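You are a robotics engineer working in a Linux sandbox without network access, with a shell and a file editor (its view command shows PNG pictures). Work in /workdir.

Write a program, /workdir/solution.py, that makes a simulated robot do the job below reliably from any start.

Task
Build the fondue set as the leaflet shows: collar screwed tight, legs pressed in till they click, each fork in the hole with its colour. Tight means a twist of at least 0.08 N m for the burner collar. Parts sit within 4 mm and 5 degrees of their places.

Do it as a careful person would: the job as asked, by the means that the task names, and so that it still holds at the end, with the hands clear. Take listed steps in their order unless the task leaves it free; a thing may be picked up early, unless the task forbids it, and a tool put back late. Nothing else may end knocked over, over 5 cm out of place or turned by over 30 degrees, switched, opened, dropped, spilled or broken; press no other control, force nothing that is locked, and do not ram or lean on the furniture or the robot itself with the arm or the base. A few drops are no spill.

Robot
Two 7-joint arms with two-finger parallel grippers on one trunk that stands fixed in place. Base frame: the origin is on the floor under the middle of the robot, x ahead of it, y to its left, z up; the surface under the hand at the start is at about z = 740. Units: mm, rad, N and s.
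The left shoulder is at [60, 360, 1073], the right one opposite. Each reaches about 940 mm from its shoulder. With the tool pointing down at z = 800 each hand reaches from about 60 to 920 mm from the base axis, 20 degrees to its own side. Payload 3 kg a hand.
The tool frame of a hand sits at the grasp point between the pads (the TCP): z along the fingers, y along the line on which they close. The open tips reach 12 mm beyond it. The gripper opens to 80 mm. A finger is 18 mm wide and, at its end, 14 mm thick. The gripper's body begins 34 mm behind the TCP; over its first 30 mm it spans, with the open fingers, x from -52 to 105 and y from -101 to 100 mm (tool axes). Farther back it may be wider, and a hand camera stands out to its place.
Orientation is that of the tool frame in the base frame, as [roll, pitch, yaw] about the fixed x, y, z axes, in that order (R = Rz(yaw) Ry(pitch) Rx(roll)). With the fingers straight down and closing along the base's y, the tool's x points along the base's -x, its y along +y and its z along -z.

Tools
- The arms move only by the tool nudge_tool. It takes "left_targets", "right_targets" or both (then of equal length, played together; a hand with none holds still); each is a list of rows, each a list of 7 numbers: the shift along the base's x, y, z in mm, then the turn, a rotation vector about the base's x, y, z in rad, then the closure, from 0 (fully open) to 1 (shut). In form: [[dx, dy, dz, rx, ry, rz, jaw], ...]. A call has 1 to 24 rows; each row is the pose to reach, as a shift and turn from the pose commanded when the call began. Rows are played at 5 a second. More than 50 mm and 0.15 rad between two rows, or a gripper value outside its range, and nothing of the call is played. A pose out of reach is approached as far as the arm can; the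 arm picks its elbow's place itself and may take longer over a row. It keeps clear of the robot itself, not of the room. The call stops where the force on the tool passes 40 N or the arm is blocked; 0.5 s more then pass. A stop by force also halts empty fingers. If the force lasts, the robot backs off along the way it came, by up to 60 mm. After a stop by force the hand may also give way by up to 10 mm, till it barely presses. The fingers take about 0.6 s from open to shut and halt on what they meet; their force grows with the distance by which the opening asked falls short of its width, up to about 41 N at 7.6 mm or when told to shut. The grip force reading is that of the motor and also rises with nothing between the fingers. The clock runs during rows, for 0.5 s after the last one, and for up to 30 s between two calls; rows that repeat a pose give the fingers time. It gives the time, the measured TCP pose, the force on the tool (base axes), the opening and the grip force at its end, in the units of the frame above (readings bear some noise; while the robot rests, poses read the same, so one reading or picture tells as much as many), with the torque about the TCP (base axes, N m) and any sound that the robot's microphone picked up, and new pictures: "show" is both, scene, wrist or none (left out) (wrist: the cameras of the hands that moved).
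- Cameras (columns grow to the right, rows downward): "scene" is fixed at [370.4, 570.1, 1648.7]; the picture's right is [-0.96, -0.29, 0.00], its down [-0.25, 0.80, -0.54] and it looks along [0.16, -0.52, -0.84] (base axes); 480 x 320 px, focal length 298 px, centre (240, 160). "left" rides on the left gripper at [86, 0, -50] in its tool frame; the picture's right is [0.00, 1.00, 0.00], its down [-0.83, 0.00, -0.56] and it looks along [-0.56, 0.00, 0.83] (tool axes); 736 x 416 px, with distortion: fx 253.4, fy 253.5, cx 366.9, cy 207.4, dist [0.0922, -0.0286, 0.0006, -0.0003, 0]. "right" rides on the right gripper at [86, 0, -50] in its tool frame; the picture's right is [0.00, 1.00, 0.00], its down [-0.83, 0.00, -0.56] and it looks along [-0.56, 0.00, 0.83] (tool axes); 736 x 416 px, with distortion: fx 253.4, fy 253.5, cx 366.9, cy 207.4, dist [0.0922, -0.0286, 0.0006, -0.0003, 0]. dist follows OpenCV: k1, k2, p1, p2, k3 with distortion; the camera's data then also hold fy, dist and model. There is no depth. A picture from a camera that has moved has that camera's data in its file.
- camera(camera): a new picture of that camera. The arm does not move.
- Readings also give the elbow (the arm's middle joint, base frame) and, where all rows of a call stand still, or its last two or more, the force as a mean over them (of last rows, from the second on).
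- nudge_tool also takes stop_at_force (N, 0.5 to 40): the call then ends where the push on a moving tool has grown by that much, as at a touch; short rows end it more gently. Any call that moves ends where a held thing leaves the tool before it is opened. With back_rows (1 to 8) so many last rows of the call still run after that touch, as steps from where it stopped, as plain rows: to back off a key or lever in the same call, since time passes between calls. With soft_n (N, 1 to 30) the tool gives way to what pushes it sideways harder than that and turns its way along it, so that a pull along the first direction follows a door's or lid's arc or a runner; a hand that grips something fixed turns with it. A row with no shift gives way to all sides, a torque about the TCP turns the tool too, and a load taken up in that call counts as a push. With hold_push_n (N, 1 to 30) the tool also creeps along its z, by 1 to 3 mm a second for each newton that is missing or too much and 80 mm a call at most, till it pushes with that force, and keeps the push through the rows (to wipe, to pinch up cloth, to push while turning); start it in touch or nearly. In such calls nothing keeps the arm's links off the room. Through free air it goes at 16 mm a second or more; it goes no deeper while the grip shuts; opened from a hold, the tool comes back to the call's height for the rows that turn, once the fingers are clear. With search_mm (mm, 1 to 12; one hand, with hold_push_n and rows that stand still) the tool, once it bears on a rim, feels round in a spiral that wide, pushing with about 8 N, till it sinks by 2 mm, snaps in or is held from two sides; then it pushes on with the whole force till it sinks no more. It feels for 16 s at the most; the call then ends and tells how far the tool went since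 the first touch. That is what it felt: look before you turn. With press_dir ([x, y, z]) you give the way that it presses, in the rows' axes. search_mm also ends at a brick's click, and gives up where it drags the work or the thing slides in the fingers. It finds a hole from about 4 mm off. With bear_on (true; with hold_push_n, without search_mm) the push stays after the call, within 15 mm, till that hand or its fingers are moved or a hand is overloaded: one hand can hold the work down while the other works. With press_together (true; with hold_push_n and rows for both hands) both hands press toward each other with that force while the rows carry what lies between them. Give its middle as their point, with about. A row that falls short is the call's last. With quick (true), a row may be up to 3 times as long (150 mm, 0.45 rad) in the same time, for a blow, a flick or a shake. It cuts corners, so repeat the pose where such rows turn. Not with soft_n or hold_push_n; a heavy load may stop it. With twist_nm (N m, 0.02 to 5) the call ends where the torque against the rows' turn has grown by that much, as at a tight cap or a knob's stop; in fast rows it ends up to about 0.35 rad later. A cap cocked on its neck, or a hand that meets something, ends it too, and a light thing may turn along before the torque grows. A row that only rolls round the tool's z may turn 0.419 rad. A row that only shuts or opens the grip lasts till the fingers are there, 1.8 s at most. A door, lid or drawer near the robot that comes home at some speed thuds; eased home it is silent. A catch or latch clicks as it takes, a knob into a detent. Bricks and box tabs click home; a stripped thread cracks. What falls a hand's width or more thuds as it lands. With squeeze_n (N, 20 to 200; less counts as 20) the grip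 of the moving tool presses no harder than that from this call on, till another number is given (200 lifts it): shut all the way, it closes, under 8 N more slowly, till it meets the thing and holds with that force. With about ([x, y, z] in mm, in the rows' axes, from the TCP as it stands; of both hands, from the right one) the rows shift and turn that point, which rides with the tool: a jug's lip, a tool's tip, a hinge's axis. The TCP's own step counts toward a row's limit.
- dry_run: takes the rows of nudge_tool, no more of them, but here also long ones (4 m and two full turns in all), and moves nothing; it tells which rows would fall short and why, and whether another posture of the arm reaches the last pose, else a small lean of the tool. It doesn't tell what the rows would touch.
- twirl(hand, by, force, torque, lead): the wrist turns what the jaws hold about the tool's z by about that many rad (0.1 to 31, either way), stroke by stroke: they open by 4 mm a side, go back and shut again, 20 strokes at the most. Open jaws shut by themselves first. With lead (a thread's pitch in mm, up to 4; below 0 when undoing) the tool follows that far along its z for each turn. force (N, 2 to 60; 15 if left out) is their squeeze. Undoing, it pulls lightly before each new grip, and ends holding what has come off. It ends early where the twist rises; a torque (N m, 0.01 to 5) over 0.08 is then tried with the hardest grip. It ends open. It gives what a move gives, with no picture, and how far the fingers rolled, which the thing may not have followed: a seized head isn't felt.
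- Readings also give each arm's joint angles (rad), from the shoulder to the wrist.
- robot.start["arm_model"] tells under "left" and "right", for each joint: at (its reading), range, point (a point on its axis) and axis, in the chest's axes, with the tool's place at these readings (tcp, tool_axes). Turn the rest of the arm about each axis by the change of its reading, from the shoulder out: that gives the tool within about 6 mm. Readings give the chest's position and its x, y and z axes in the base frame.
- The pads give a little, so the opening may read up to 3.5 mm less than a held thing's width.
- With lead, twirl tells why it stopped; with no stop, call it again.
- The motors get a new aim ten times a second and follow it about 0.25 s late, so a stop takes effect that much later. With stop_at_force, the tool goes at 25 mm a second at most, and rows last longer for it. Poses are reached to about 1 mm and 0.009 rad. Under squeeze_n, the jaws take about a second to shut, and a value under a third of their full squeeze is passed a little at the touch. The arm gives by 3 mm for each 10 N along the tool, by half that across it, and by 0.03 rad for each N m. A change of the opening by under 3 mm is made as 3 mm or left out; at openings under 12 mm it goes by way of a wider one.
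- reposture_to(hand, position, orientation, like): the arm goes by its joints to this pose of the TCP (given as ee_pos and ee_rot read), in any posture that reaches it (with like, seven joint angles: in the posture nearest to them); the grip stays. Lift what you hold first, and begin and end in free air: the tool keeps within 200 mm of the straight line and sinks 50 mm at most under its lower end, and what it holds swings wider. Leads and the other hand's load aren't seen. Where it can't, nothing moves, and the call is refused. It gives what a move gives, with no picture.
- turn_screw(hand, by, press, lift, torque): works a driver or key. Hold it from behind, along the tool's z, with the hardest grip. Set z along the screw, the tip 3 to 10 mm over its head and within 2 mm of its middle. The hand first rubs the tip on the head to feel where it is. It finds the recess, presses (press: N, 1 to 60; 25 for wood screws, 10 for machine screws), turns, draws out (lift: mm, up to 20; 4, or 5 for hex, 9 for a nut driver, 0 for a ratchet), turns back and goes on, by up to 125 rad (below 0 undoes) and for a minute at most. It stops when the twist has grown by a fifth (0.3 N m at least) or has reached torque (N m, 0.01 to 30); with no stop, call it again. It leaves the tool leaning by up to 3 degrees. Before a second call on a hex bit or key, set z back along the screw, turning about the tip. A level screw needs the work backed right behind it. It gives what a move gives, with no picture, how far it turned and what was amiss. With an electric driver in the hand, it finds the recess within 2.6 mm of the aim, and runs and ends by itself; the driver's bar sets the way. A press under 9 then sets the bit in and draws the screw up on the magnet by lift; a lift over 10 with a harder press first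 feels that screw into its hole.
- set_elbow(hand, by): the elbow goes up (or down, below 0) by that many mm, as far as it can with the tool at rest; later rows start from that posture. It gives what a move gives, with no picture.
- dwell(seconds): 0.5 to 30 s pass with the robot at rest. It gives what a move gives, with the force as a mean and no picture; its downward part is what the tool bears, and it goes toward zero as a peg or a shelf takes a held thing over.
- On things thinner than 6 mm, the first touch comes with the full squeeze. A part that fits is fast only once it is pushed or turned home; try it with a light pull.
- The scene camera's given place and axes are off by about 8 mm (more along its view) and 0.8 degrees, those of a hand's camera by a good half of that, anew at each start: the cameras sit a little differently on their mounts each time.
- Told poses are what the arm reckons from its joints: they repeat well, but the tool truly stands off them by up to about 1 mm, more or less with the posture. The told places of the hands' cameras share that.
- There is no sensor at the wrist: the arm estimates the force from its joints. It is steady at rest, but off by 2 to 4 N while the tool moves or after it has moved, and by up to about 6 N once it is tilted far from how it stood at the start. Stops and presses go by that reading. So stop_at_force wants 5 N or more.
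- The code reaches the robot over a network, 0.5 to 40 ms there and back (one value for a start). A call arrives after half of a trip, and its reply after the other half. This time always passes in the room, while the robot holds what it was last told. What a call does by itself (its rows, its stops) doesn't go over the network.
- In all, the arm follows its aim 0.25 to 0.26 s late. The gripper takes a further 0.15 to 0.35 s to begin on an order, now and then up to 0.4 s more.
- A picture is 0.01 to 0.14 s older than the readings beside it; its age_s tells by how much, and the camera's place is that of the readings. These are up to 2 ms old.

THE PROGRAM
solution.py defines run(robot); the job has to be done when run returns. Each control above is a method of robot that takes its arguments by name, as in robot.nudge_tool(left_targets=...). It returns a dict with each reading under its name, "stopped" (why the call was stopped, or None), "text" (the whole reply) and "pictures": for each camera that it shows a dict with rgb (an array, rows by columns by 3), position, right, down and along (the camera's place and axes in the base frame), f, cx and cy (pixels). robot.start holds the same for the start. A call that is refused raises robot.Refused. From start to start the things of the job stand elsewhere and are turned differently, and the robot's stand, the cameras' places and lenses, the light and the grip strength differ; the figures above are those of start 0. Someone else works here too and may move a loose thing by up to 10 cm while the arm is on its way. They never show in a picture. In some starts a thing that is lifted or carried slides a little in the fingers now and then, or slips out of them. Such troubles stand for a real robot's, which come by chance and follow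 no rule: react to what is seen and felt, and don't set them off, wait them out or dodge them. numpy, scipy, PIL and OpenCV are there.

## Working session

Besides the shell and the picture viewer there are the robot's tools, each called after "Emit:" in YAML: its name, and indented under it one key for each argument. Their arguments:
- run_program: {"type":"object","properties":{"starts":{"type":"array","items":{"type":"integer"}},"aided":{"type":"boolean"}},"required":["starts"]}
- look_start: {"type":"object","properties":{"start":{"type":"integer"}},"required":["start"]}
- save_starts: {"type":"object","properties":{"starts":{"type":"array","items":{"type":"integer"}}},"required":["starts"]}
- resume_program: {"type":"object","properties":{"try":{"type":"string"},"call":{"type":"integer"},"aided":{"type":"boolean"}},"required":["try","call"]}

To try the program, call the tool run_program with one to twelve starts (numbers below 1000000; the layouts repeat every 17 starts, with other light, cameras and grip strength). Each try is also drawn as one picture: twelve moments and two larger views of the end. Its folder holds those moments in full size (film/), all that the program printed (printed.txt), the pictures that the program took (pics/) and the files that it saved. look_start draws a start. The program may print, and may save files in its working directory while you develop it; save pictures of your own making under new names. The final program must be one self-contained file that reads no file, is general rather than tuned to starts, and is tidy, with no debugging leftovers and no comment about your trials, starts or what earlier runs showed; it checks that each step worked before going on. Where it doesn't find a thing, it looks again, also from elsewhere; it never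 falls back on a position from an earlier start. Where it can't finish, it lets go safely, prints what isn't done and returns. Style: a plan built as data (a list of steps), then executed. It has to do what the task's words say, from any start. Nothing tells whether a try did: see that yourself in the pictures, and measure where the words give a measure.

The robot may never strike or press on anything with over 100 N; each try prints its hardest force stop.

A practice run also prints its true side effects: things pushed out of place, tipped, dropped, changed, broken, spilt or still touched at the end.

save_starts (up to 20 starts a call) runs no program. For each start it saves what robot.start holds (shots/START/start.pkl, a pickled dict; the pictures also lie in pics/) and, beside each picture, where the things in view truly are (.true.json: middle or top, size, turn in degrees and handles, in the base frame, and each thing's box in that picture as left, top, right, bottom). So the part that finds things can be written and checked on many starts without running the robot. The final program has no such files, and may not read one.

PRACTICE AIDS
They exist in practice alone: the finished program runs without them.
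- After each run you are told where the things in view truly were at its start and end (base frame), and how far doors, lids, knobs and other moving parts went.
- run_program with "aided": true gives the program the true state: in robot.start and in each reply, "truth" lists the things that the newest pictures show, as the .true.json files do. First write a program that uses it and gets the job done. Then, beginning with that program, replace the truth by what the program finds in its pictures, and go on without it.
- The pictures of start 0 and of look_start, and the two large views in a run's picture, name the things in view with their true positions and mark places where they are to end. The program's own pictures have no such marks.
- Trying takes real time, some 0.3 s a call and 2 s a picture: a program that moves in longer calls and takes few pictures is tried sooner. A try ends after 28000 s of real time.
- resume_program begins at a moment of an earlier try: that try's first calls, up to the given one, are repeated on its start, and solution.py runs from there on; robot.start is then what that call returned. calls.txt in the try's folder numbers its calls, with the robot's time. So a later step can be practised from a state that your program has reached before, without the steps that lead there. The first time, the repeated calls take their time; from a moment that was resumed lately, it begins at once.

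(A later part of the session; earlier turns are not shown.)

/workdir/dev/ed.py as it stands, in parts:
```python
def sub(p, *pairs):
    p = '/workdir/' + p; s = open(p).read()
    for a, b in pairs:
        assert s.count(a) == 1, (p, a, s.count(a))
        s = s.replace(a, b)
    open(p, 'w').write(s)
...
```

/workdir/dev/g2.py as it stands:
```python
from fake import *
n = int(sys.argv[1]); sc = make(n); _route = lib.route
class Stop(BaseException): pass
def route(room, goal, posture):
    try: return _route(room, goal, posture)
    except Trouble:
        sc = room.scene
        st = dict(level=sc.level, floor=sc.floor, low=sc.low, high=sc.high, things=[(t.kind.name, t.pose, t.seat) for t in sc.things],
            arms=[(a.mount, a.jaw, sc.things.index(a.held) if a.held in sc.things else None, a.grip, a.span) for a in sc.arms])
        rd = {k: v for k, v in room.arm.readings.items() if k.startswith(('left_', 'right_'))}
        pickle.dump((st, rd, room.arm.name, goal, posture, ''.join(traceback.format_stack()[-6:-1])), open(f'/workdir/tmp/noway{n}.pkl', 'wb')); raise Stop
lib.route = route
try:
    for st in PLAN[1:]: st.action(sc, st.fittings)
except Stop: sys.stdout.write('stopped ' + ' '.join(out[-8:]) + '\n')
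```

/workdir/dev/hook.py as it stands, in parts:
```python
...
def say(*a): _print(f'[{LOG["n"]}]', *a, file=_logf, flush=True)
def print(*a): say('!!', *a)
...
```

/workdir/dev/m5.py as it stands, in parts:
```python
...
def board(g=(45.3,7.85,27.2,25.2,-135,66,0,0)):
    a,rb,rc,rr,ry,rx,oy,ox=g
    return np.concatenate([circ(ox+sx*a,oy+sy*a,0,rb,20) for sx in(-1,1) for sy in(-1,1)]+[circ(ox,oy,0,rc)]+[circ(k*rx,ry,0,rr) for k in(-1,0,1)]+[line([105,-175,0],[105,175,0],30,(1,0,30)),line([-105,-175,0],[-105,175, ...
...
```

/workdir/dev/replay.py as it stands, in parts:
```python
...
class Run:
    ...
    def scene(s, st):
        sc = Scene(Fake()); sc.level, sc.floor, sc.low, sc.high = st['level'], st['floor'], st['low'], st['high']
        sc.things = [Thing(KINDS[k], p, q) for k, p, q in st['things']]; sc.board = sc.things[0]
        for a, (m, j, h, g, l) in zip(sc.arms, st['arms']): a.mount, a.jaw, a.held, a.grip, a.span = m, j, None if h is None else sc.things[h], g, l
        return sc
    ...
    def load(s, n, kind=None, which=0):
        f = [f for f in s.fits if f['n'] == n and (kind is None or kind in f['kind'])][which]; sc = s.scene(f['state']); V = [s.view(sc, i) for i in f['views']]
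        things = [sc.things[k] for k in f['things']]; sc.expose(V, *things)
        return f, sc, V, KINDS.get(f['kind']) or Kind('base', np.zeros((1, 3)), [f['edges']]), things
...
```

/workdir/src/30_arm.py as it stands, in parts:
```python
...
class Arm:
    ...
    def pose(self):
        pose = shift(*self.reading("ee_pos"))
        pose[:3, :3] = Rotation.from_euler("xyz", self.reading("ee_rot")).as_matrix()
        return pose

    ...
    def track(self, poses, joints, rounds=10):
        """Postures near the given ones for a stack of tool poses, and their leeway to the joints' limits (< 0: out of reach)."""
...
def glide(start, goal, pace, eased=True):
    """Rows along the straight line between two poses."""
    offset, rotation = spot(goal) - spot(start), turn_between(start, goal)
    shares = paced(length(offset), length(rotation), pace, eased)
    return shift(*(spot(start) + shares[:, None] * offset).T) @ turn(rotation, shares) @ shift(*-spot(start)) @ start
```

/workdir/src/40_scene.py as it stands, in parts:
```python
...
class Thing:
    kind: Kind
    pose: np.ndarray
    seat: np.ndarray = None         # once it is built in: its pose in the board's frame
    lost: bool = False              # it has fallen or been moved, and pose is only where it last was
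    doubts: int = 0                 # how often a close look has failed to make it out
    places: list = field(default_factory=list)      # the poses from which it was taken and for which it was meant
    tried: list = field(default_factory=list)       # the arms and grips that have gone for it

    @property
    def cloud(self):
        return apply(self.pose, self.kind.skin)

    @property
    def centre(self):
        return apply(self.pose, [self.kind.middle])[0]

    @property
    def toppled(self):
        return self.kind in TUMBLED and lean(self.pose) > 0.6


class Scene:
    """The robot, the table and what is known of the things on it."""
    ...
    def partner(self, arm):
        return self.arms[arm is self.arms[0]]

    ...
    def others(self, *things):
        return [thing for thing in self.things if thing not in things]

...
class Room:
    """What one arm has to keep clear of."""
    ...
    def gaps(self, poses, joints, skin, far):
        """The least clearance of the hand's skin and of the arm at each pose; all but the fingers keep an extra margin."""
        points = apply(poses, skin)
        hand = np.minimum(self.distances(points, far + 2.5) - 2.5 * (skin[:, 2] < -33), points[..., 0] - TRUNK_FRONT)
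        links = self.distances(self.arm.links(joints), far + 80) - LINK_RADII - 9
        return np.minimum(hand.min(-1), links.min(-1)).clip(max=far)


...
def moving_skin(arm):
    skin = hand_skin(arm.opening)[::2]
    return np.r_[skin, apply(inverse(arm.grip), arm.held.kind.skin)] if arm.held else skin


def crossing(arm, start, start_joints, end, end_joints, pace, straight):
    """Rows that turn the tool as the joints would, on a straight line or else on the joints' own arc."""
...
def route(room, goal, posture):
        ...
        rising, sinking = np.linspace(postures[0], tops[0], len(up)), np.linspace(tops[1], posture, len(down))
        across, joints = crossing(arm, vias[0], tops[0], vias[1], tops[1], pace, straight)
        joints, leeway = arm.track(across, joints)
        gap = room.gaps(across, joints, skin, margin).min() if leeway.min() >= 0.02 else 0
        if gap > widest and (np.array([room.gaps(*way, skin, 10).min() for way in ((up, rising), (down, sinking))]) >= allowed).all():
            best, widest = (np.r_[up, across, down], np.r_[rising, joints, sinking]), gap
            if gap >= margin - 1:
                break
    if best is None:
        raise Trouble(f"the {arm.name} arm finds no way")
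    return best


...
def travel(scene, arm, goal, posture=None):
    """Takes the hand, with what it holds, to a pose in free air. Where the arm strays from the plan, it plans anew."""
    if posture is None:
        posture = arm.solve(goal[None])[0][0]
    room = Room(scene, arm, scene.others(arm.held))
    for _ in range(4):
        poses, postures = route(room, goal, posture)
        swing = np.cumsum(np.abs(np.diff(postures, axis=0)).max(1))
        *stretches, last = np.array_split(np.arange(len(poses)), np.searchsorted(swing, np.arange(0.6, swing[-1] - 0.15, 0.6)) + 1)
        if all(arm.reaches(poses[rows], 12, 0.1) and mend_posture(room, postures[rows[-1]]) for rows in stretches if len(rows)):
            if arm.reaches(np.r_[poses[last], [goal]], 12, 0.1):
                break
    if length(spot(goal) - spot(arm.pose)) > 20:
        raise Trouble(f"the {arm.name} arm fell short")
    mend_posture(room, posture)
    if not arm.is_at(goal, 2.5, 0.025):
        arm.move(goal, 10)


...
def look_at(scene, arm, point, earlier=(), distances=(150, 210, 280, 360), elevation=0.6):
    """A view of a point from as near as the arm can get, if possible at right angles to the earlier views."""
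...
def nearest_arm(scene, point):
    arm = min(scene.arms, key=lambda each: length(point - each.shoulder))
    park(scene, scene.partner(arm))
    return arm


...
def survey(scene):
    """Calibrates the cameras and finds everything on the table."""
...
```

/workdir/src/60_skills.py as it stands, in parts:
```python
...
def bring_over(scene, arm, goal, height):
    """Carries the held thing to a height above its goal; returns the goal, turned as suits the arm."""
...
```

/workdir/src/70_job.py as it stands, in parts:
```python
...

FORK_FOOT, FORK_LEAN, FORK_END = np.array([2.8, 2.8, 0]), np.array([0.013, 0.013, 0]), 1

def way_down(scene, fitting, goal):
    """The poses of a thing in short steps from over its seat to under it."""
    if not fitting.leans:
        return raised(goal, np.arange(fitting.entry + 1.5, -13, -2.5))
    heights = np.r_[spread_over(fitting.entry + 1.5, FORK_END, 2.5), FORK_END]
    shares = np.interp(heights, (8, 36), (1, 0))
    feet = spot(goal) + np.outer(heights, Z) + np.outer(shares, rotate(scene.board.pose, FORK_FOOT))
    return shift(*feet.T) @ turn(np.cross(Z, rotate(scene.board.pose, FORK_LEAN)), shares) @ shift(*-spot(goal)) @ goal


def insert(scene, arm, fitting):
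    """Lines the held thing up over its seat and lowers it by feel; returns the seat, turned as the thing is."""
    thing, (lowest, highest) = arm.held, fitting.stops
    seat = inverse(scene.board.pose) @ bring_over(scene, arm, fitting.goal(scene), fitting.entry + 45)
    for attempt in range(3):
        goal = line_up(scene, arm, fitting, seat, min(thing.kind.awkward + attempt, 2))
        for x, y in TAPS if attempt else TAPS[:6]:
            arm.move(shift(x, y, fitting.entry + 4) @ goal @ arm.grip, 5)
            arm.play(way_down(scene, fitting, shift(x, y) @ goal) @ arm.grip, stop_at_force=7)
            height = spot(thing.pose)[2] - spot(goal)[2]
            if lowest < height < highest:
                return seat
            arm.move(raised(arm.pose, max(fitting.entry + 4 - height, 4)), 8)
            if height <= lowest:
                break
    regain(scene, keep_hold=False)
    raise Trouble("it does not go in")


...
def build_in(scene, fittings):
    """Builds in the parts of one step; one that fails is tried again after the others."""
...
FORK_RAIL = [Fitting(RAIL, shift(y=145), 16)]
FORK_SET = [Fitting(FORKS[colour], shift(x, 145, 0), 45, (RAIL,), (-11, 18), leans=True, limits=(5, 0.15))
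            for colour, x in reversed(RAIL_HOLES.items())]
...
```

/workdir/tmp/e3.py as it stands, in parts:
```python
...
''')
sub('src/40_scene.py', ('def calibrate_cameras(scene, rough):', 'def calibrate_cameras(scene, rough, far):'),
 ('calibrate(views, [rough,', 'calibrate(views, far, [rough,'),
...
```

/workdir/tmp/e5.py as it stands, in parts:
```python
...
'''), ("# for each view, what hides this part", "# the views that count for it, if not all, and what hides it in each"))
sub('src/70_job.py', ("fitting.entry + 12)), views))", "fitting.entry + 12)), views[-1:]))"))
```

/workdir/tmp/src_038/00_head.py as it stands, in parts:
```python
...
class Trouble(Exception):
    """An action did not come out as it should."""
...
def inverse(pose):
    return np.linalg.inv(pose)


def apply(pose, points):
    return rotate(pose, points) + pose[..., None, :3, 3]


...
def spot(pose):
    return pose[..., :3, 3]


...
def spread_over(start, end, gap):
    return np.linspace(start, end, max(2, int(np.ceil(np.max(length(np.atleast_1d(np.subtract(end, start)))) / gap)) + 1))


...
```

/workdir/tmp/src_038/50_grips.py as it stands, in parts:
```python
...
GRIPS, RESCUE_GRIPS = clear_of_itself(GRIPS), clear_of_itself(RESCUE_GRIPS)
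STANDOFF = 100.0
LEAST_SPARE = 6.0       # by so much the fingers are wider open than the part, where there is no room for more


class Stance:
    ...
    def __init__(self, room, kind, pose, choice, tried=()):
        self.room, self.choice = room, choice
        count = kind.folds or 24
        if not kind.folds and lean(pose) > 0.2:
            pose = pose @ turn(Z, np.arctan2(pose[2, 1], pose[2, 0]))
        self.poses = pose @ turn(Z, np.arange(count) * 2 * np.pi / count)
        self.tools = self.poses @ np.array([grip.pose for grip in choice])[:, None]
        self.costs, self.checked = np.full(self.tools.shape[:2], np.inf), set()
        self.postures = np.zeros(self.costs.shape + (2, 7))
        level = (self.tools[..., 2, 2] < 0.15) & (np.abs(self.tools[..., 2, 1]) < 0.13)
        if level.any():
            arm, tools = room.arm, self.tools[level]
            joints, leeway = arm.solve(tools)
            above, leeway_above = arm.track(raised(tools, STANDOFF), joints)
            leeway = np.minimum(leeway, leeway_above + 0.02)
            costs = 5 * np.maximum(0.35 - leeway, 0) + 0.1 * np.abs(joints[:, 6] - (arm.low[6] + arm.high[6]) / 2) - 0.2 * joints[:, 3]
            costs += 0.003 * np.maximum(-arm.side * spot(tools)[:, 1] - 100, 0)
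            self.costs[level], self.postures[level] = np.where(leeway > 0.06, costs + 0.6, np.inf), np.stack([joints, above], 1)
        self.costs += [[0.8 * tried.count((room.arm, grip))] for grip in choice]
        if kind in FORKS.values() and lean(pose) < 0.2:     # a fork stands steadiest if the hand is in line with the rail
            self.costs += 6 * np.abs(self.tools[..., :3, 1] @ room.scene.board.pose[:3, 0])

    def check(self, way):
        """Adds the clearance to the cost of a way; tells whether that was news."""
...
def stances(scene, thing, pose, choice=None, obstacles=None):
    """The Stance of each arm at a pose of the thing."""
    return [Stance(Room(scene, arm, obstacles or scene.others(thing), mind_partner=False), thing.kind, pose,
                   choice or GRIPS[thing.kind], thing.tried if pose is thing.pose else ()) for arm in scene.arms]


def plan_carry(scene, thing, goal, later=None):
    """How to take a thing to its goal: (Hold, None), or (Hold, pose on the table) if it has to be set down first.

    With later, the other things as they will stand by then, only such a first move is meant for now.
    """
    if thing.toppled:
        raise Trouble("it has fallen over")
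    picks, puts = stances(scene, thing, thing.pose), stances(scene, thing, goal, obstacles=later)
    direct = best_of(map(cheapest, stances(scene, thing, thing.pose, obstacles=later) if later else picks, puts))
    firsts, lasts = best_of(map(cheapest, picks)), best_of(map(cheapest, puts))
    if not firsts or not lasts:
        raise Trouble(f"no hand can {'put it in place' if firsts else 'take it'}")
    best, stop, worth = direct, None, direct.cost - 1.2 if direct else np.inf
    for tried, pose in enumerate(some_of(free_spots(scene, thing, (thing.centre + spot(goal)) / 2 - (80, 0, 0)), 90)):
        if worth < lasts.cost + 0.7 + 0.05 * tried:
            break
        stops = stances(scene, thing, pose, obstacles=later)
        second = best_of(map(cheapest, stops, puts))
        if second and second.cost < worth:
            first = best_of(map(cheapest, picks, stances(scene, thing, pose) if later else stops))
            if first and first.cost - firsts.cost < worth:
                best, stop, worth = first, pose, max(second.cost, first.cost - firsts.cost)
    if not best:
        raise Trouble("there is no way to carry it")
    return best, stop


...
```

```bash
cd /workdir/dev; cat > g3.py <<'EOF'
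from replay import *
import lib
for n in sys.argv[1:]:
    st, rd, name, goal, posture, tb = pickle.load(open(f'/workdir/tmp/noway{n}.pkl', 'rb'))
    sc = Run.scene(None, st); sc.arms[0].readings.update(rd); arm = sc.arms[name == 'right']
    print(n, [l.split(', in ')[-1] for l in tb.split('\n') if 'File' in l], name, 'from', spot(arm.pose), arm.pose[:3, 2], arm.joints, 'to', spot(goal), goal[:3, 2], posture, arm.held and arm.held.kind.name, 'partner', spot(sc.partner(arm).pose))
    room = Room(sc, arm, sc.others(arm.held)); skin = moving_skin(arm); start = arm.pose
    ends, postures = np.array([start, goal]), np.array([arm.joints, posture])
    allowed = np.minimum(room.gaps(ends, postures, skin, 10), 10) - 2; print('allowed', allowed)
    heights = spot(ends)[:, 2]; margin, pace = (20, 28) if arm.held else (35, 44)
    sags = (1, 0.5, 0) if arm.held and np.ptp(heights) > 60 else (0,)
    for rise, sag, (straight, pull) in product((0, 30, 65, 110, 170, 240), sags, ((True, 0), (False, 0.15))):
        vias = ends.copy()
        vias[:, :2, 3] += pull * (arm.shoulder[:2] + (420, 0) - spot(ends)[:, :2])
        vias[:, 2, 3] = heights.max() + rise + sag * (heights - heights.max())
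        tops, leeway0 = arm.track(vias, postures)
        up, down = glide(start, vias[0], pace), glide(vias[1], goal, pace)
        rising, sinking = np.linspace(postures[0], tops[0], len(up)), np.linspace(tops[1], posture, len(down))
        across, joints = crossing(arm, vias[0], tops[0], vias[1], tops[1], pace, straight)
        joints, leeway = arm.track(across, joints)
        print(' ', rise, sag, pull, leeway0, '%.2f' % leeway.min(), np.array([room.gaps(across, joints, skin, margin).min()] + [room.gaps(*way, skin, 10).min() for way in ((up, rising), (down, sinking))]))
EOF
python3 g3.py 4 10
```

```text
4 ['persist', 'put_in', 'insert', 'bring_over', 'travel'] left from [807.11 227.24 814.  ] [-0. -0. -1.] [ 0.14  1.    0.05  1.19 -0.05  0.95 -0.78] to [ 564.5  -250.83  849.5 ] [ 0. -0. -1.] [ 0.88  1.06  0.    0.87 -0.    1.21 -0.43] pickle bowl partner [ 370. -605. 1100.]
allowed [8. 8.]
  0 0 0 [0.71 0.38] 0.38 [-2.09 10.   10.  ]
  0 0 0.15 [0.98 0.95] 0.95 [-2.11 10.   -1.78]
  30 0 0 [0.71 0.38] 0.38 [-1.9 10.  10. ]
  30 0 0.15 [1.03 1.  ] 1.00 [-1.89 10.   -1.55]
  65 0 0 [0.7  0.36] 0.36 [ 0.23 10.   10.  ]
  65 0 0.15 [1.03 0.99] 0.99 [ 0.2  10.   -0.08]
  110 0 0 [0.66 0.29] 0.29 [ 0.87 10.   10.  ]
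  110 0 0.15 [1.   0.96] 0.96 [ 0.8  10.   -1.73]
  170 0 0 [ 0.56 -0.03] -0.03 [20. 10. 10.]
  170 0 0.15 [0.93 0.89] 0.89 [20.   10.    4.71]
  240 0 0 [ 0.34 -1.  ] -1.00 [20. 10. 10.]
  240 0 0.15 [0.8  0.75] 0.75 [20.   10.    5.72]
10 ['persist', 'put_in', 'let_go', 'park', 'travel'] left from [418.9  124.71 972.35] [ 0.3  -0.17 -0.94] [ 0.5  -0.31  0.09  2.82  0.02  0.28  0.06] to [ 370.  620. 1100.] [ 0.  0. -1.] [-0.7  -0.46 -0.    2.46 -0.    1.14 -0.7 ] None partner [587.87 -15.59 924.2 ]
allowed [8. 8.]
  0 0 0 [0.38 0.57] 0.27 [ 2.64 -6.05 10.  ]
  0 0 0.15 [0.35 0.55] 0.36 [10.28  7.03 10.  ]
  30 0 0 [0.44 0.64] 0.34 [-1.09 -6.58 10.  ]
  30 0 0.15 [0.41 0.61] 0.42 [17.69  5.71 10.  ]
  65 0 0 [0.51 0.72] 0.42 [ 6.01 -6.74 10.  ]
  65 0 0.15 [0.49 0.69] 0.49 [26.46  3.9  10.  ]
  110 0 0 [0.62 0.83] 0.54 [20.48 -6.5  10.  ]
  110 0 0.15 [0.6  0.81] 0.60 [35.    3.07 10.  ]
  170 0 0 [0.78 1.01] 0.72 [35.   -5.35 10.  ]
  170 0 0.15 [0.76 0.98] 0.77 [35.    3.51 10.  ]
  240 0 0 [1.   1.25] 0.95 [35.   -5.95 10.  ]
  240 0 0.15 [0.98 1.22] 0.99 [35.    2.01 10.  ]
```

```bash
cd /workdir; python3 - <<'EOF'
import sys; sys.path.insert(0,'dev')
from ed import *
sub('src/40_scene.py',
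('''def route(room, goal, posture):
    """The lowest way up, across and down to a goal that keeps its distance: poses, and a posture for each."""''',
'''def route(room, goal, posture, least):
    """The lowest way up, across and down to a goal that keeps its distance: poses, and a posture for each; or None.

    Going up and down, the distance is the least one given, unless it is smaller at the way's ends.
    """'''),
("allowed = np.minimum(room.gaps(ends, postures, skin, 10), 10) - 2", "allowed = np.minimum(room.gaps(ends, postures, skin, 10) - 2, least)"),
("(0, 30, 65, 110, 170, 240)", "(0, 30, 65, 100, 135, 175, 240)"),
('''    if best is None:
        raise Trouble(f"the {arm.name} arm finds no way")
    return best
''', '''    return best
'''),
('''        poses, postures = route(room, goal, posture)
''', '''        way = route(room, goal, posture, 8) or route(room, goal, posture, 4)
        if not way:
            raise Trouble(f"the {arm.name} arm finds no way")
        poses, postures = way
'''),
('''    tried: list = field(default_factory=list)       # the arms and grips that have gone for it
''', '''    tried: list = field(default_factory=list)       # the arms and grips that have gone for it where it lies
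    fitters: list = field(default_factory=list)     # the arms that have tried to build it in
'''))
sub('src/50_grips.py',
('''    picks, puts = stances(scene, thing, thing.pose), stances(scene, thing, goal, obstacles=later)
''', '''    picks, puts = stances(scene, thing, thing.pose), stances(scene, thing, goal, obstacles=later)
    for put in puts:
        put.costs += max(thing.fitters.count(put.room.arm) - 1, 0)
'''),
('''            self.costs += 6 * np.abs(self.tools[..., :3, 1] @ room.scene.board.pose[:3, 0])
''', '''            self.costs += 6 * np.abs(self.tools[..., :3, 1] @ room.scene.board.pose[:3, 0])
            self.costs += [[HIGH[0] * max(200 - spot(grip.pose)[2], 0)] for grip in choice]
'''),
("STANDOFF = 100.0\n", "STANDOFF = 100.0\nHIGH = [0]\n"))
sub('src/70_job.py',
('''    seat = inverse(scene.board.pose) @ bring_over(''', '''    thing.fitters.append(arm)
    seat = inverse(scene.board.pose) @ bring_over('''),
("FORK_FOOT, FORK_LEAN, FORK_END = np.array([2.8, 2.8, 0]), np.array([0.013, 0.013, 0]), 1", "FORK_FOOT, FORK_LEAN = np.array([2.8, 1.2, 0]), np.array([0.013, 0.015, 0])"),
("heights = np.r_[spread_over(fitting.entry + 1.5, FORK_END, 2.5), FORK_END]", "heights = np.r_[np.arange(fitting.entry + 1.5, 4, -2.5), np.arange(3, -12, -1.0)]"))
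EOF
cat > dev/x_corner.py <<'EOF'
VARS = [((2.8, 1.2), (.013, .015), 0), ((2.8, 1.2), (.013, .015), .08), ((-2.8, 1.2), (-.013, .015), 0), ((-2.8, 1.2), (-.013, .015), .08)]
def dev_run(robot):
    k = int(abs(robot.start['left_ee_pos'][0] + robot.start['right_ee_pos'][1]) * 10) % 4
    FORK_FOOT[:2], FORK_LEAN[:2], HIGH[0] = VARS[k]; say('!! VAR', VARS[k])
    sc = Scene(robot); survey(sc)
    build_in(sc, FORK_RAIL)
    build_in(sc, FORK_SET)
    p = apply(sc.board.pose, [(0, 145, 120)])[0]
    arm = nearest_arm(sc, p); look_at(sc, arm, p, (), (300, 360))
EOF
dev/build.sh dev/hook.py dev/x_corner.py; python3 -c "
import numpy as np
h=np.r_[np.arange(46.5,4,-2.5),np.arange(3,-12,-1.)]; print(len(h), np.array_split(h,2))"; cd dev; sed -i 's/def route(room, goal, posture):/def route(room, goal, posture, least):/' g2.py;  nohup python3 fake.py 4 10 8 11 12 13 14 15 16 > ../tmp/fake_c1.txt 2>&1 &
```

```text
2256 solution.py
32 [array([46.5, 44. , 41.5, 39. , 36.5, 34. , 31.5, 29. , 26.5, 24. , 21.5,
       19. , 16.5, 14. , 11.5,  9. ]), array([  6.5,   3. ,   2. ,   1. ,   0. ,  -1. ,  -2. ,  -3. ,  -4. ,
        -5. ,  -6. ,  -7. ,  -8. ,  -9. , -10. , -11. ])]
```

Emit:
run_program:
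  starts: [105,111,102,109,110,112,104,113]
  aided: true

```text
start 105: the program ran to its end; ended at 1151 s after 515 calls; force stops 0; side effects: none; picture: runs/040_start105/film.png
truly, at the start (base frame, mm): fondue board middle [663.0, -200.0, 761.0], turned -90.0 degrees; burner bowl middle [531.0, -456.0, 753.0], turned -78.0 degrees; fuel cup middle [487.0, -364.0, 756.0], turned -55.0 degrees; snuffer middle [748.0, -416.0, 753.0], turned -142.0 degrees; pot ring middle [541.0, -661.0, 748.0], turned 57.0 degrees; cheese pot middle [793.0, -640.0, 778.0], turned 86.0 degrees; fork rail middle [873.0, 186.0, 762.0], turned -47.0 degrees; red dipping fork middle [643.0, 142.0, 760.0], turned -86.0 degrees; yellow dipping fork middle [635.0, 244.0, 760.0], turned -86.0 degrees; green dipping fork middle [649.0, 74.0, 760.0], turned -86.0 degrees; blue dipping fork middle [638.0, 210.0, 760.0], turned -86.0 degrees; white dipping fork middle [646.0, 108.0, 760.0], turned -86.0 degrees; purple dipping fork middle [640.0, 176.0, 760.0], turned -86.0 degrees; pickle bowl middle [802.0, 37.0, 761.0], turned 82.0 degrees; pickle bowl middle [827.0, -101.0, 761.0], turned 13.0 degrees; pickle bowl middle [862.0, -233.0, 761.0], turned 179.0 degrees
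truly, at the end (base frame, mm): fondue board middle [663.0, -200.0, 761.0], turned -90.0 degrees; burner bowl middle [531.0, -456.0, 753.0], turned -78.0 degrees; fuel cup middle [487.0, -364.0, 756.0], turned -55.0 degrees; snuffer middle [748.0, -416.0, 753.0], turned -142.0 degrees; pot ring middle [541.0, -661.0, 748.0], turned 57.0 degrees; cheese pot middle [793.0, -640.0, 778.0], turned 86.0 degrees; fork rail middle [664.0, -55.0, 788.0], turned -90.0 degrees; red dipping fork middle [603.0, -51.0, 873.0], turned 108.0 degrees; yellow dipping fork middle [632.0, -50.0, 873.0], turned 111.0 degrees; green dipping fork middle [658.0, -47.0, 873.0], turned 113.0 degrees; blue dipping fork middle [684.0, -50.0, 873.0], turned 112.0 degrees; white dipping fork middle [707.0, -50.0, 873.0], turned 113.0 degrees; purple dipping fork middle [736.0, -48.0, 873.0], turned 112.0 degrees; pickle bowl middle [802.0, 37.0, 761.0], turned 82.0 degrees; pickle bowl middle [827.0, -101.0, 761.0], turned 13.0 degrees; pickle bowl middle [862.0, -233.0, 761.0], turned 179.0 degrees

start 111: the program ran to its end; ended at 1029 s after 449 calls; force stops 0; side effects: none; picture: runs/040_start111/film.png
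truly, at the start (base frame, mm): fondue board middle [544.0, 10.0, 761.0], turned -90.0 degrees; burner bowl middle [407.0, -261.0, 753.0], turned -85.0 degrees; fuel cup middle [371.0, -86.0, 756.0], turned 135.0 degrees; snuffer middle [339.0, 105.0, 753.0], turned 112.0 degrees; pot ring middle [436.0, -418.0, 748.0], turned -10.0 degrees; cheese pot middle [613.0, -317.0, 778.0], turned -2.0 degrees; fork rail middle [665.0, 364.0, 762.0], turned 10.0 degrees; red dipping fork middle [472.0, 335.0, 760.0], turned -84.0 degrees; yellow dipping fork middle [460.0, 436.0, 760.0], turned -84.0 degrees; green dipping fork middle [480.0, 267.0, 760.0], turned -84.0 degrees; blue dipping fork middle [464.0, 402.0, 760.0], turned -84.0 degrees; white dipping fork middle [476.0, 301.0, 760.0], turned -84.0 degrees; purple dipping fork middle [468.0, 369.0, 760.0], turned -84.0 degrees; pickle bowl middle [740.0, -8.0, 761.0], turned 6.0 degrees; pickle bowl middle [740.0, -103.0, 761.0], turned 3.0 degrees; pickle bowl middle [759.0, 185.0, 761.0], turned 43.0 degrees
truly, at the end (base frame, mm): fondue board middle [544.0, 10.0, 761.0], turned -90.0 degrees; burner bowl middle [407.0, -261.0, 753.0], turned -85.0 degrees; fuel cup middle [371.0, -86.0, 756.0], turned 135.0 degrees; snuffer middle [339.0, 105.0, 753.0], turned 112.0 degrees; pot ring middle [436.0, -418.0, 748.0], turned -10.0 degrees; cheese pot middle [613.0, -317.0, 778.0], turned -2.0 degrees; fork rail middle [545.0, 155.0, 788.0], turned -90.0 degrees; red dipping fork middle [486.0, 158.0, 873.0], turned 110.0 degrees; yellow dipping fork middle [511.0, 162.0, 873.0], turned 111.0 degrees; green dipping fork middle [537.0, 160.0, 873.0], turned 96.0 degrees; blue dipping fork middle [565.0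, 160.0, 873.0], turned 112.0 degrees; white dipping fork middle [591.0, 161.0, 873.0], turned 113.0 degrees; purple dipping fork middle [614.0, 160.0, 873.0], turned 113.0 degrees; pickle bowl middle [740.0, -8.0, 761.0], turned 6.0 degrees; pickle bowl middle [740.0, -103.0, 761.0], turned 3.0 degrees; pickle bowl middle [759.0, 185.0, 761.0], turned 43.0 degrees

start 102: the program ran to its end; ended at 770 s after 199 calls; force stops 0; side effects: none; picture: runs/040_start102/film.png
truly, at the start (base frame, mm): fondue board middle [667.0, -30.0, 761.0], turned -89.0 degrees; snuffer middle [471.0, -9.0, 753.0], turned -75.0 degrees; pot ring middle [518.0, -458.0, 748.0], turned -22.0 degrees; cheese pot middle [766.0, -388.0, 778.0], turned 90.0 degrees; fork rail middle [745.0, 340.0, 762.0], turned -177.0 degrees; red dipping fork middle [531.0, 318.0, 760.0], turned -95.0 degrees; yellow dipping fork middle [540.0, 420.0, 760.0], turned -95.0 degrees; green dipping fork middle [526.0, 250.0, 760.0], turned -95.0 degrees; blue dipping fork middle [537.0, 386.0, 760.0], turned -95.0 degrees; white dipping fork middle [528.0, 284.0, 760.0], turned -95.0 degrees; purple dipping fork middle [534.0, 352.0, 760.0], turned -95.0 degrees; pickle bowl middle [826.0, 214.0, 761.0], turned -136.0 degrees; pickle bowl middle [846.0, 87.0, 761.0], turned 131.0 degrees; pickle bowl middle [839.0, -168.0, 761.0], turned -43.0 degrees; burner collar middle [474.0, -108.0, 752.0], turned 62.0 degrees; stand leg middle [474.0, 161.0, 800.0], turned -86.0 degrees
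truly, at the end (base frame, mm): fondue board middle [667.0, -30.0, 761.0], turned -89.0 degrees; burner bowl middle [495.0, -261.0, 753.0], turned -99.0 degrees; fuel cup middle [461.0, -187.0, 756.0], turned -175.0 degrees; snuffer middle [471.0, -9.0, 753.0], turned -75.0 degrees; pot ring middle [518.0, -458.0, 748.0], turned -22.0 degrees; cheese pot middle [766.0, -388.0, 778.0], turned 90.0 degrees; fork rail middle [794.0, 344.0, 762.0], turned 136.0 degrees; red dipping fork middle [531.0, 318.0, 760.0], turned -95.0 degrees; yellow dipping fork middle [540.0, 420.0, 760.0], turned -95.0 degrees; green dipping fork middle [526.0, 250.0, 760.0], turned -95.0 degrees; blue dipping fork middle [537.0, 386.0, 760.0], turned -95.0 degrees; white dipping fork middle [528.0, 284.0, 760.0], turned -95.0 degrees; purple dipping fork middle [534.0, 352.0, 760.0], turned -95.0 degrees; pickle bowl middle [826.0, 214.0, 761.0], turned -136.0 degrees; pickle bowl middle [846.0, 87.0, 761.0], turned 131.0 degrees; pickle bowl middle [839.0, -168.0, 761.0], turned -43.0 degrees
 = f(*a, **k)
  File "solution.py", line 1805, in regain
    find_again(scene, thing)
  File "solution.py", line 2203, in g
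    r = f(*a, **k)
  File "solution.py", line 1597, in find_again
    raise Missing(f"the {thing.kind.name} cannot be found")
<run_path>.Missing: the fork rail cannot be found

start 109: the program ran to its end; ended at 1258 s after 513 calls; force stops 0; side effects: none; picture: runs/040_start109/film.png
truly, at the start (base frame, mm): fondue board middle [667.0, 7.0, 761.0], turned -92.0 degrees; burner bowl middle [539.0, -302.0, 753.0], turned 12.0 degrees; fuel cup middle [516.0, -198.0, 756.0], turned -176.0 degrees; snuffer middle [498.0, 71.0, 753.0], turned -73.0 degrees; pot ring middle [564.0, -471.0, 748.0], turned 165.0 degrees; cheese pot middle [830.0, -344.0, 778.0], turned -63.0 degrees; fork rail middle [818.0, 351.0, 762.0], turned -177.0 degrees; red dipping fork middle [643.0, 386.0, 760.0], turned -91.0 degrees; yellow dipping fork middle [645.0, 488.0, 760.0], turned -91.0 degrees; green dipping fork middle [642.0, 318.0, 760.0], turned -91.0 degrees; blue dipping fork middle [645.0, 454.0, 760.0], turned -91.0 degrees; white dipping fork middle [643.0, 352.0, 760.0], turned -91.0 degrees; purple dipping fork middle [644.0, 420.0, 760.0], turned -91.0 degrees; pickle bowl middle [834.0, 142.0, 761.0], turned 124.0 degrees; pickle bowl middle [838.0, 11.0, 761.0], turned 19.0 degrees; pickle bowl middle [846.0, -157.0, 761.0], turned 36.0 degrees
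truly, at the end (base frame, mm): fondue board middle [666.0, 7.0, 761.0], turned -92.0 degrees; burner bowl middle [539.0, -302.0, 753.0], turned 12.0 degrees; fuel cup middle [516.0, -198.0, 756.0], turned -176.0 degrees; snuffer middle [498.0, 71.0, 753.0], turned -73.0 degrees; pot ring middle [564.0, -471.0, 748.0], turned 165.0 degrees; cheese pot middle [830.0, -344.0, 778.0], turned -63.0 degrees; fork rail middle [670.0, 153.0, 788.0], turned -92.0 degrees; red dipping fork middle [611.0, 155.0, 873.0], turned -27.0 degrees; yellow dipping fork middle [637.0, 154.0, 873.0], turned 108.0 degrees; green dipping fork middle [662.0, 156.0, 873.0], turned 111.0 degrees; blue dipping fork middle [690.0, 146.0, 873.0], turned 111.0 degrees; white dipping fork middle [717.0, 156.0, 873.0], turned 111.0 degrees; purple dipping fork middle [742.0, 151.0, 873.0], turned 112.0 degrees; pickle bowl middle [834.0, 142.0, 761.0], turned 124.0 degrees; pickle bowl middle [838.0, 11.0, 761.0], turned 19.0 degrees; pickle bowl middle [846.0, -157.0, 761.0], turned 36.0 degrees

start 110: the program ran to its end; ended at 1258 s after 555 calls; force stops 0; side effects: none; picture: runs/040_start110/film.png
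truly, at the start (base frame, mm): fondue board middle [663.0, -150.0, 761.0], turned -90.0 degrees; burner bowl middle [497.0, -416.0, 753.0], turned -95.0 degrees; fuel cup middle [605.0, -376.0, 756.0], turned -128.0 degrees; snuffer middle [486.0, -107.0, 753.0], turned -163.0 degrees; pot ring middle [526.0, -627.0, 748.0], turned 63.0 degrees; cheese pot middle [805.0, -536.0, 778.0], turned -29.0 degrees; fork rail middle [852.0, 158.0, 762.0], turned -37.0 degrees; red dipping fork middle [537.0, 208.0, 760.0], turned -86.0 degrees; yellow dipping fork middle [529.0, 309.0, 760.0], turned -86.0 degrees; green dipping fork middle [541.0, 140.0, 760.0], turned -86.0 degrees; blue dipping fork middle [532.0, 275.0, 760.0], turned -86.0 degrees; white dipping fork middle [539.0, 174.0, 760.0], turned -86.0 degrees; purple dipping fork middle [534.0, 242.0, 760.0], turned -86.0 degrees; pickle bowl middle [863.0, -60.0, 761.0], turned -2.0 degrees; pickle bowl middle [829.0, -149.0, 761.0], turned -85.0 degrees; pickle bowl middle [834.0, -295.0, 761.0], turned -149.0 degrees
truly, at the end (base frame, mm): fondue board middle [663.0, -150.0, 761.0], turned -90.0 degrees; burner bowl middle [497.0, -416.0, 753.0], turned -95.0 degrees; fuel cup middle [605.0, -376.0, 756.0], turned -128.0 degrees; snuffer middle [486.0, -107.0, 753.0], turned -163.0 degrees; pot ring middle [526.0, -627.0, 748.0], turned 63.0 degrees; cheese pot middle [805.0, -536.0, 778.0], turned -29.0 degrees; fork rail middle [662.0, -5.0, 788.0], turned -90.0 degrees; red dipping fork middle [594.0, 0.0, 873.0], turned 110.0 degrees; yellow dipping fork middle [620.0, 1.0, 873.0], turned 110.0 degrees; green dipping fork middle [644.0, 1.0, 873.0], turned 112.0 degrees; blue dipping fork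 middle [670.0, 1.0, 873.0], turned 113.0 degrees; white dipping fork middle [695.0, 2.0, 873.0], turned 113.0 degrees; purple dipping fork middle [720.0, 3.0, 873.0], turned 112.0 degrees; pickle bowl middle [863.0, -60.0, 761.0], turned -2.0 degrees; pickle bowl middle [829.0, -149.0, 761.0], turned -85.0 degrees; pickle bowl middle [834.0, -295.0, 761.0], turned -149.0 degrees

start 112: the program ran to its end; ended at 917 s after 425 calls; force stops 0; side effects: none; picture: runs/040_start112/film.png
truly, at the start (base frame, mm): fondue board middle [557.0, 45.0, 761.0], turned -88.0 degrees; burner bowl middle [476.0, -220.0, 753.0], turned -101.0 degrees; snuffer middle [373.0, 39.0, 753.0], turned -90.0 degrees; pot ring middle [426.0, -382.0, 748.0], turned -7.0 degrees; cheese pot middle [652.0, -411.0, 778.0], turned 87.0 degrees; fork rail middle [775.0, 393.0, 762.0], turned -168.0 degrees; red dipping fork middle [551.0, 378.0, 760.0], turned -95.0 degrees; yellow dipping fork middle [558.0, 480.0, 760.0], turned -95.0 degrees; green dipping fork middle [546.0, 310.0, 760.0], turned -95.0 degrees; blue dipping fork middle [556.0, 446.0, 760.0], turned -95.0 degrees; white dipping fork middle [548.0, 344.0, 760.0], turned -95.0 degrees; purple dipping fork middle [553.0, 412.0, 760.0], turned -95.0 degrees; pickle bowl middle [741.0, 179.0, 761.0], turned 165.0 degrees; pickle bowl middle [594.0, -241.0, 761.0], turned 85.0 degrees; pickle bowl middle [749.0, -90.0, 761.0], turned -106.0 degrees; burner collar middle [382.0, -45.0, 752.0], turned -7.0 degrees
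truly, at the end (base frame, mm): fondue board middle [557.0, 45.0, 761.0], turned -88.0 degrees; burner bowl middle [476.0, -220.0, 753.0], turned -101.0 degrees; fuel cup middle [398.0, -139.0, 756.0], turned 89.0 degrees; snuffer middle [373.0, 39.0, 753.0], turned -90.0 degrees; pot ring middle [426.0, -382.0, 748.0], turned -7.0 degrees; cheese pot middle [652.0, -411.0, 778.0], turned 87.0 degrees; fork rail middle [550.0, 190.0, 788.0], turned -88.0 degrees; red dipping fork middle [482.0, 191.0, 873.0], turned 112.0 degrees; yellow dipping fork middle [506.0, 194.0, 873.0], turned 112.0 degrees; green dipping fork middle [531.0, 195.0, 873.0], turned 113.0 degrees; blue dipping fork middle [557.0, 198.0, 873.0], turned 115.0 degrees; white dipping fork middle [584.0, 196.0, 873.0], turned 115.0 degrees; purple dipping fork middle [609.0, 199.0, 873.0], turned 115.0 degrees; pickle bowl middle [741.0, 179.0, 761.0], turned 165.0 degrees; pickle bowl middle [594.0, -241.0, 761.0], turned 85.0 degrees; pickle bowl middle [749.0, -90.0, 761.0], turned -106.0 degrees

start 104: the program ran to its end; ended at 1038 s after 450 calls; force stops 0; side effects: none; picture: runs/040_start104/film.png
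truly, at the start (base frame, mm): fondue board middle [661.0, 8.0, 761.0], turned -90.0 degrees; burner bowl middle [548.0, -281.0, 753.0], turned -157.0 degrees; fuel cup middle [499.0, -167.0, 756.0], turned -59.0 degrees; snuffer middle [495.0, 20.0, 753.0], turned -3.0 degrees; pot ring middle [593.0, -466.0, 748.0], turned -11.0 degrees; cheese pot middle [836.0, -392.0, 778.0], turned -13.0 degrees; fork rail middle [929.0, 359.0, 762.0], turned 62.0 degrees; red dipping fork middle [640.0, 364.0, 760.0], turned -106.0 degrees; yellow dipping fork middle [669.0, 462.0, 760.0], turned -106.0 degrees; green dipping fork middle [621.0, 298.0, 760.0], turned -106.0 degrees; blue dipping fork middle [659.0, 429.0, 760.0], turned -106.0 degrees; white dipping fork middle [631.0, 331.0, 760.0], turned -106.0 degrees; purple dipping fork middle [650.0, 396.0, 760.0], turned -106.0 degrees; pickle bowl middle [834.0, 131.0, 761.0], turned -152.0 degrees; pickle bowl middle [833.0, 21.0, 761.0], turned -35.0 degrees; pickle bowl middle [842.0, -182.0, 761.0], turned -7.0 degrees
truly, at the end (base frame, mm): fondue board middle [661.0, 8.0, 761.0], turned -90.0 degrees; burner bowl middle [548.0, -281.0, 753.0], turned -157.0 degrees; fuel cup middle [499.0, -167.0, 756.0], turned -59.0 degrees; snuffer middle [495.0, 20.0, 753.0], turned -3.0 degrees; pot ring middle [593.0, -466.0, 748.0], turned -11.0 degrees; cheese pot middle [836.0, -392.0, 778.0], turned -13.0 degrees; fork rail middle [661.0, 154.0, 788.0], turned -90.0 degrees; red dipping fork middle [593.0, 159.0, 873.0], turned 113.0 degrees; yellow dipping fork middle [619.0, 158.0, 873.0], turned 112.0 degrees; green dipping fork middle [645.0, 159.0, 873.0], turned 112.0 degrees; blue dipping fork middle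 [669.0, 157.0, 873.0], turned 110.0 degrees; white dipping fork middle [695.0, 158.0, 873.0], turned 113.0 degrees; purple dipping fork middle [719.0, 161.0, 873.0], turned 112.0 degrees; pickle bowl middle [834.0, 131.0, 761.0], turned -152.0 degrees; pickle bowl middle [833.0, 21.0, 761.0], turned -35.0 degrees; burner collar middle [494.0, -70.0, 752.0], turned -84.0 degrees

start 113: the program ran to its end; ended at 976 s after 438 calls; force stops 0; side effects: none; picture: runs/040_start113/film.png
truly, at the start (base frame, mm): fondue board middle [660.0, -94.0, 761.0], turned -90.0 degrees; burner bowl middle [511.0, -352.0, 753.0], turned 50.0 degrees; fuel cup middle [501.0, -247.0, 756.0], turned 131.0 degrees; snuffer middle [482.0, -69.0, 753.0], turned 40.0 degrees; pot ring middle [510.0, -512.0, 748.0], turned -96.0 degrees; cheese pot middle [728.0, -382.0, 778.0], turned 91.0 degrees; fork rail middle [824.0, 198.0, 762.0], turned 95.0 degrees; red dipping fork middle [578.0, 252.0, 760.0], turned -83.0 degrees; yellow dipping fork middle [565.0, 354.0, 760.0], turned -83.0 degrees; green dipping fork middle [587.0, 185.0, 760.0], turned -83.0 degrees; blue dipping fork middle [569.0, 320.0, 760.0], turned -83.0 degrees; white dipping fork middle [582.0, 219.0, 760.0], turned -83.0 degrees; purple dipping fork middle [574.0, 286.0, 760.0], turned -83.0 degrees; pickle bowl middle [825.0, 52.0, 761.0], turned -114.0 degrees; pickle bowl middle [842.0, -82.0, 761.0], turned -133.0 degrees; pickle bowl middle [822.0, -185.0, 761.0], turned -69.0 degrees
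truly, at the end (base frame, mm): fondue board middle [660.0, -94.0, 761.0], turned -90.0 degrees; burner bowl middle [511.0, -352.0, 753.0], turned 50.0 degrees; fuel cup middle [501.0, -247.0, 756.0], turned 131.0 degrees; snuffer middle [482.0, -69.0, 753.0], turned 40.0 degrees; pot ring middle [510.0, -512.0, 748.0], turned -96.0 degrees; cheese pot middle [728.0, -382.0, 778.0], turned 91.0 degrees; fork rail middle [660.0, 51.0, 788.0], turned -90.0 degrees; red dipping fork middle [591.0, 57.0, 873.0], turned 110.0 degrees; yellow dipping fork middle [616.0, 57.0, 873.0], turned 109.0 degrees; green dipping fork middle [639.0, 57.0, 873.0], turned 112.0 degrees; blue dipping fork middle [665.0, 57.0, 873.0], turned 112.0 degrees; white dipping fork middle [693.0, 57.0, 873.0], turned 113.0 degrees; purple dipping fork middle [719.0, 57.0, 873.0], turned 112.0 degrees; pickle bowl middle [825.0, 52.0, 761.0], turned -114.0 degrees; pickle bowl middle [842.0, -82.0, 761.0], turned -133.0 degrees; pickle bowl middle [822.0, -185.0, 761.0], turned -69.0 degrees
```

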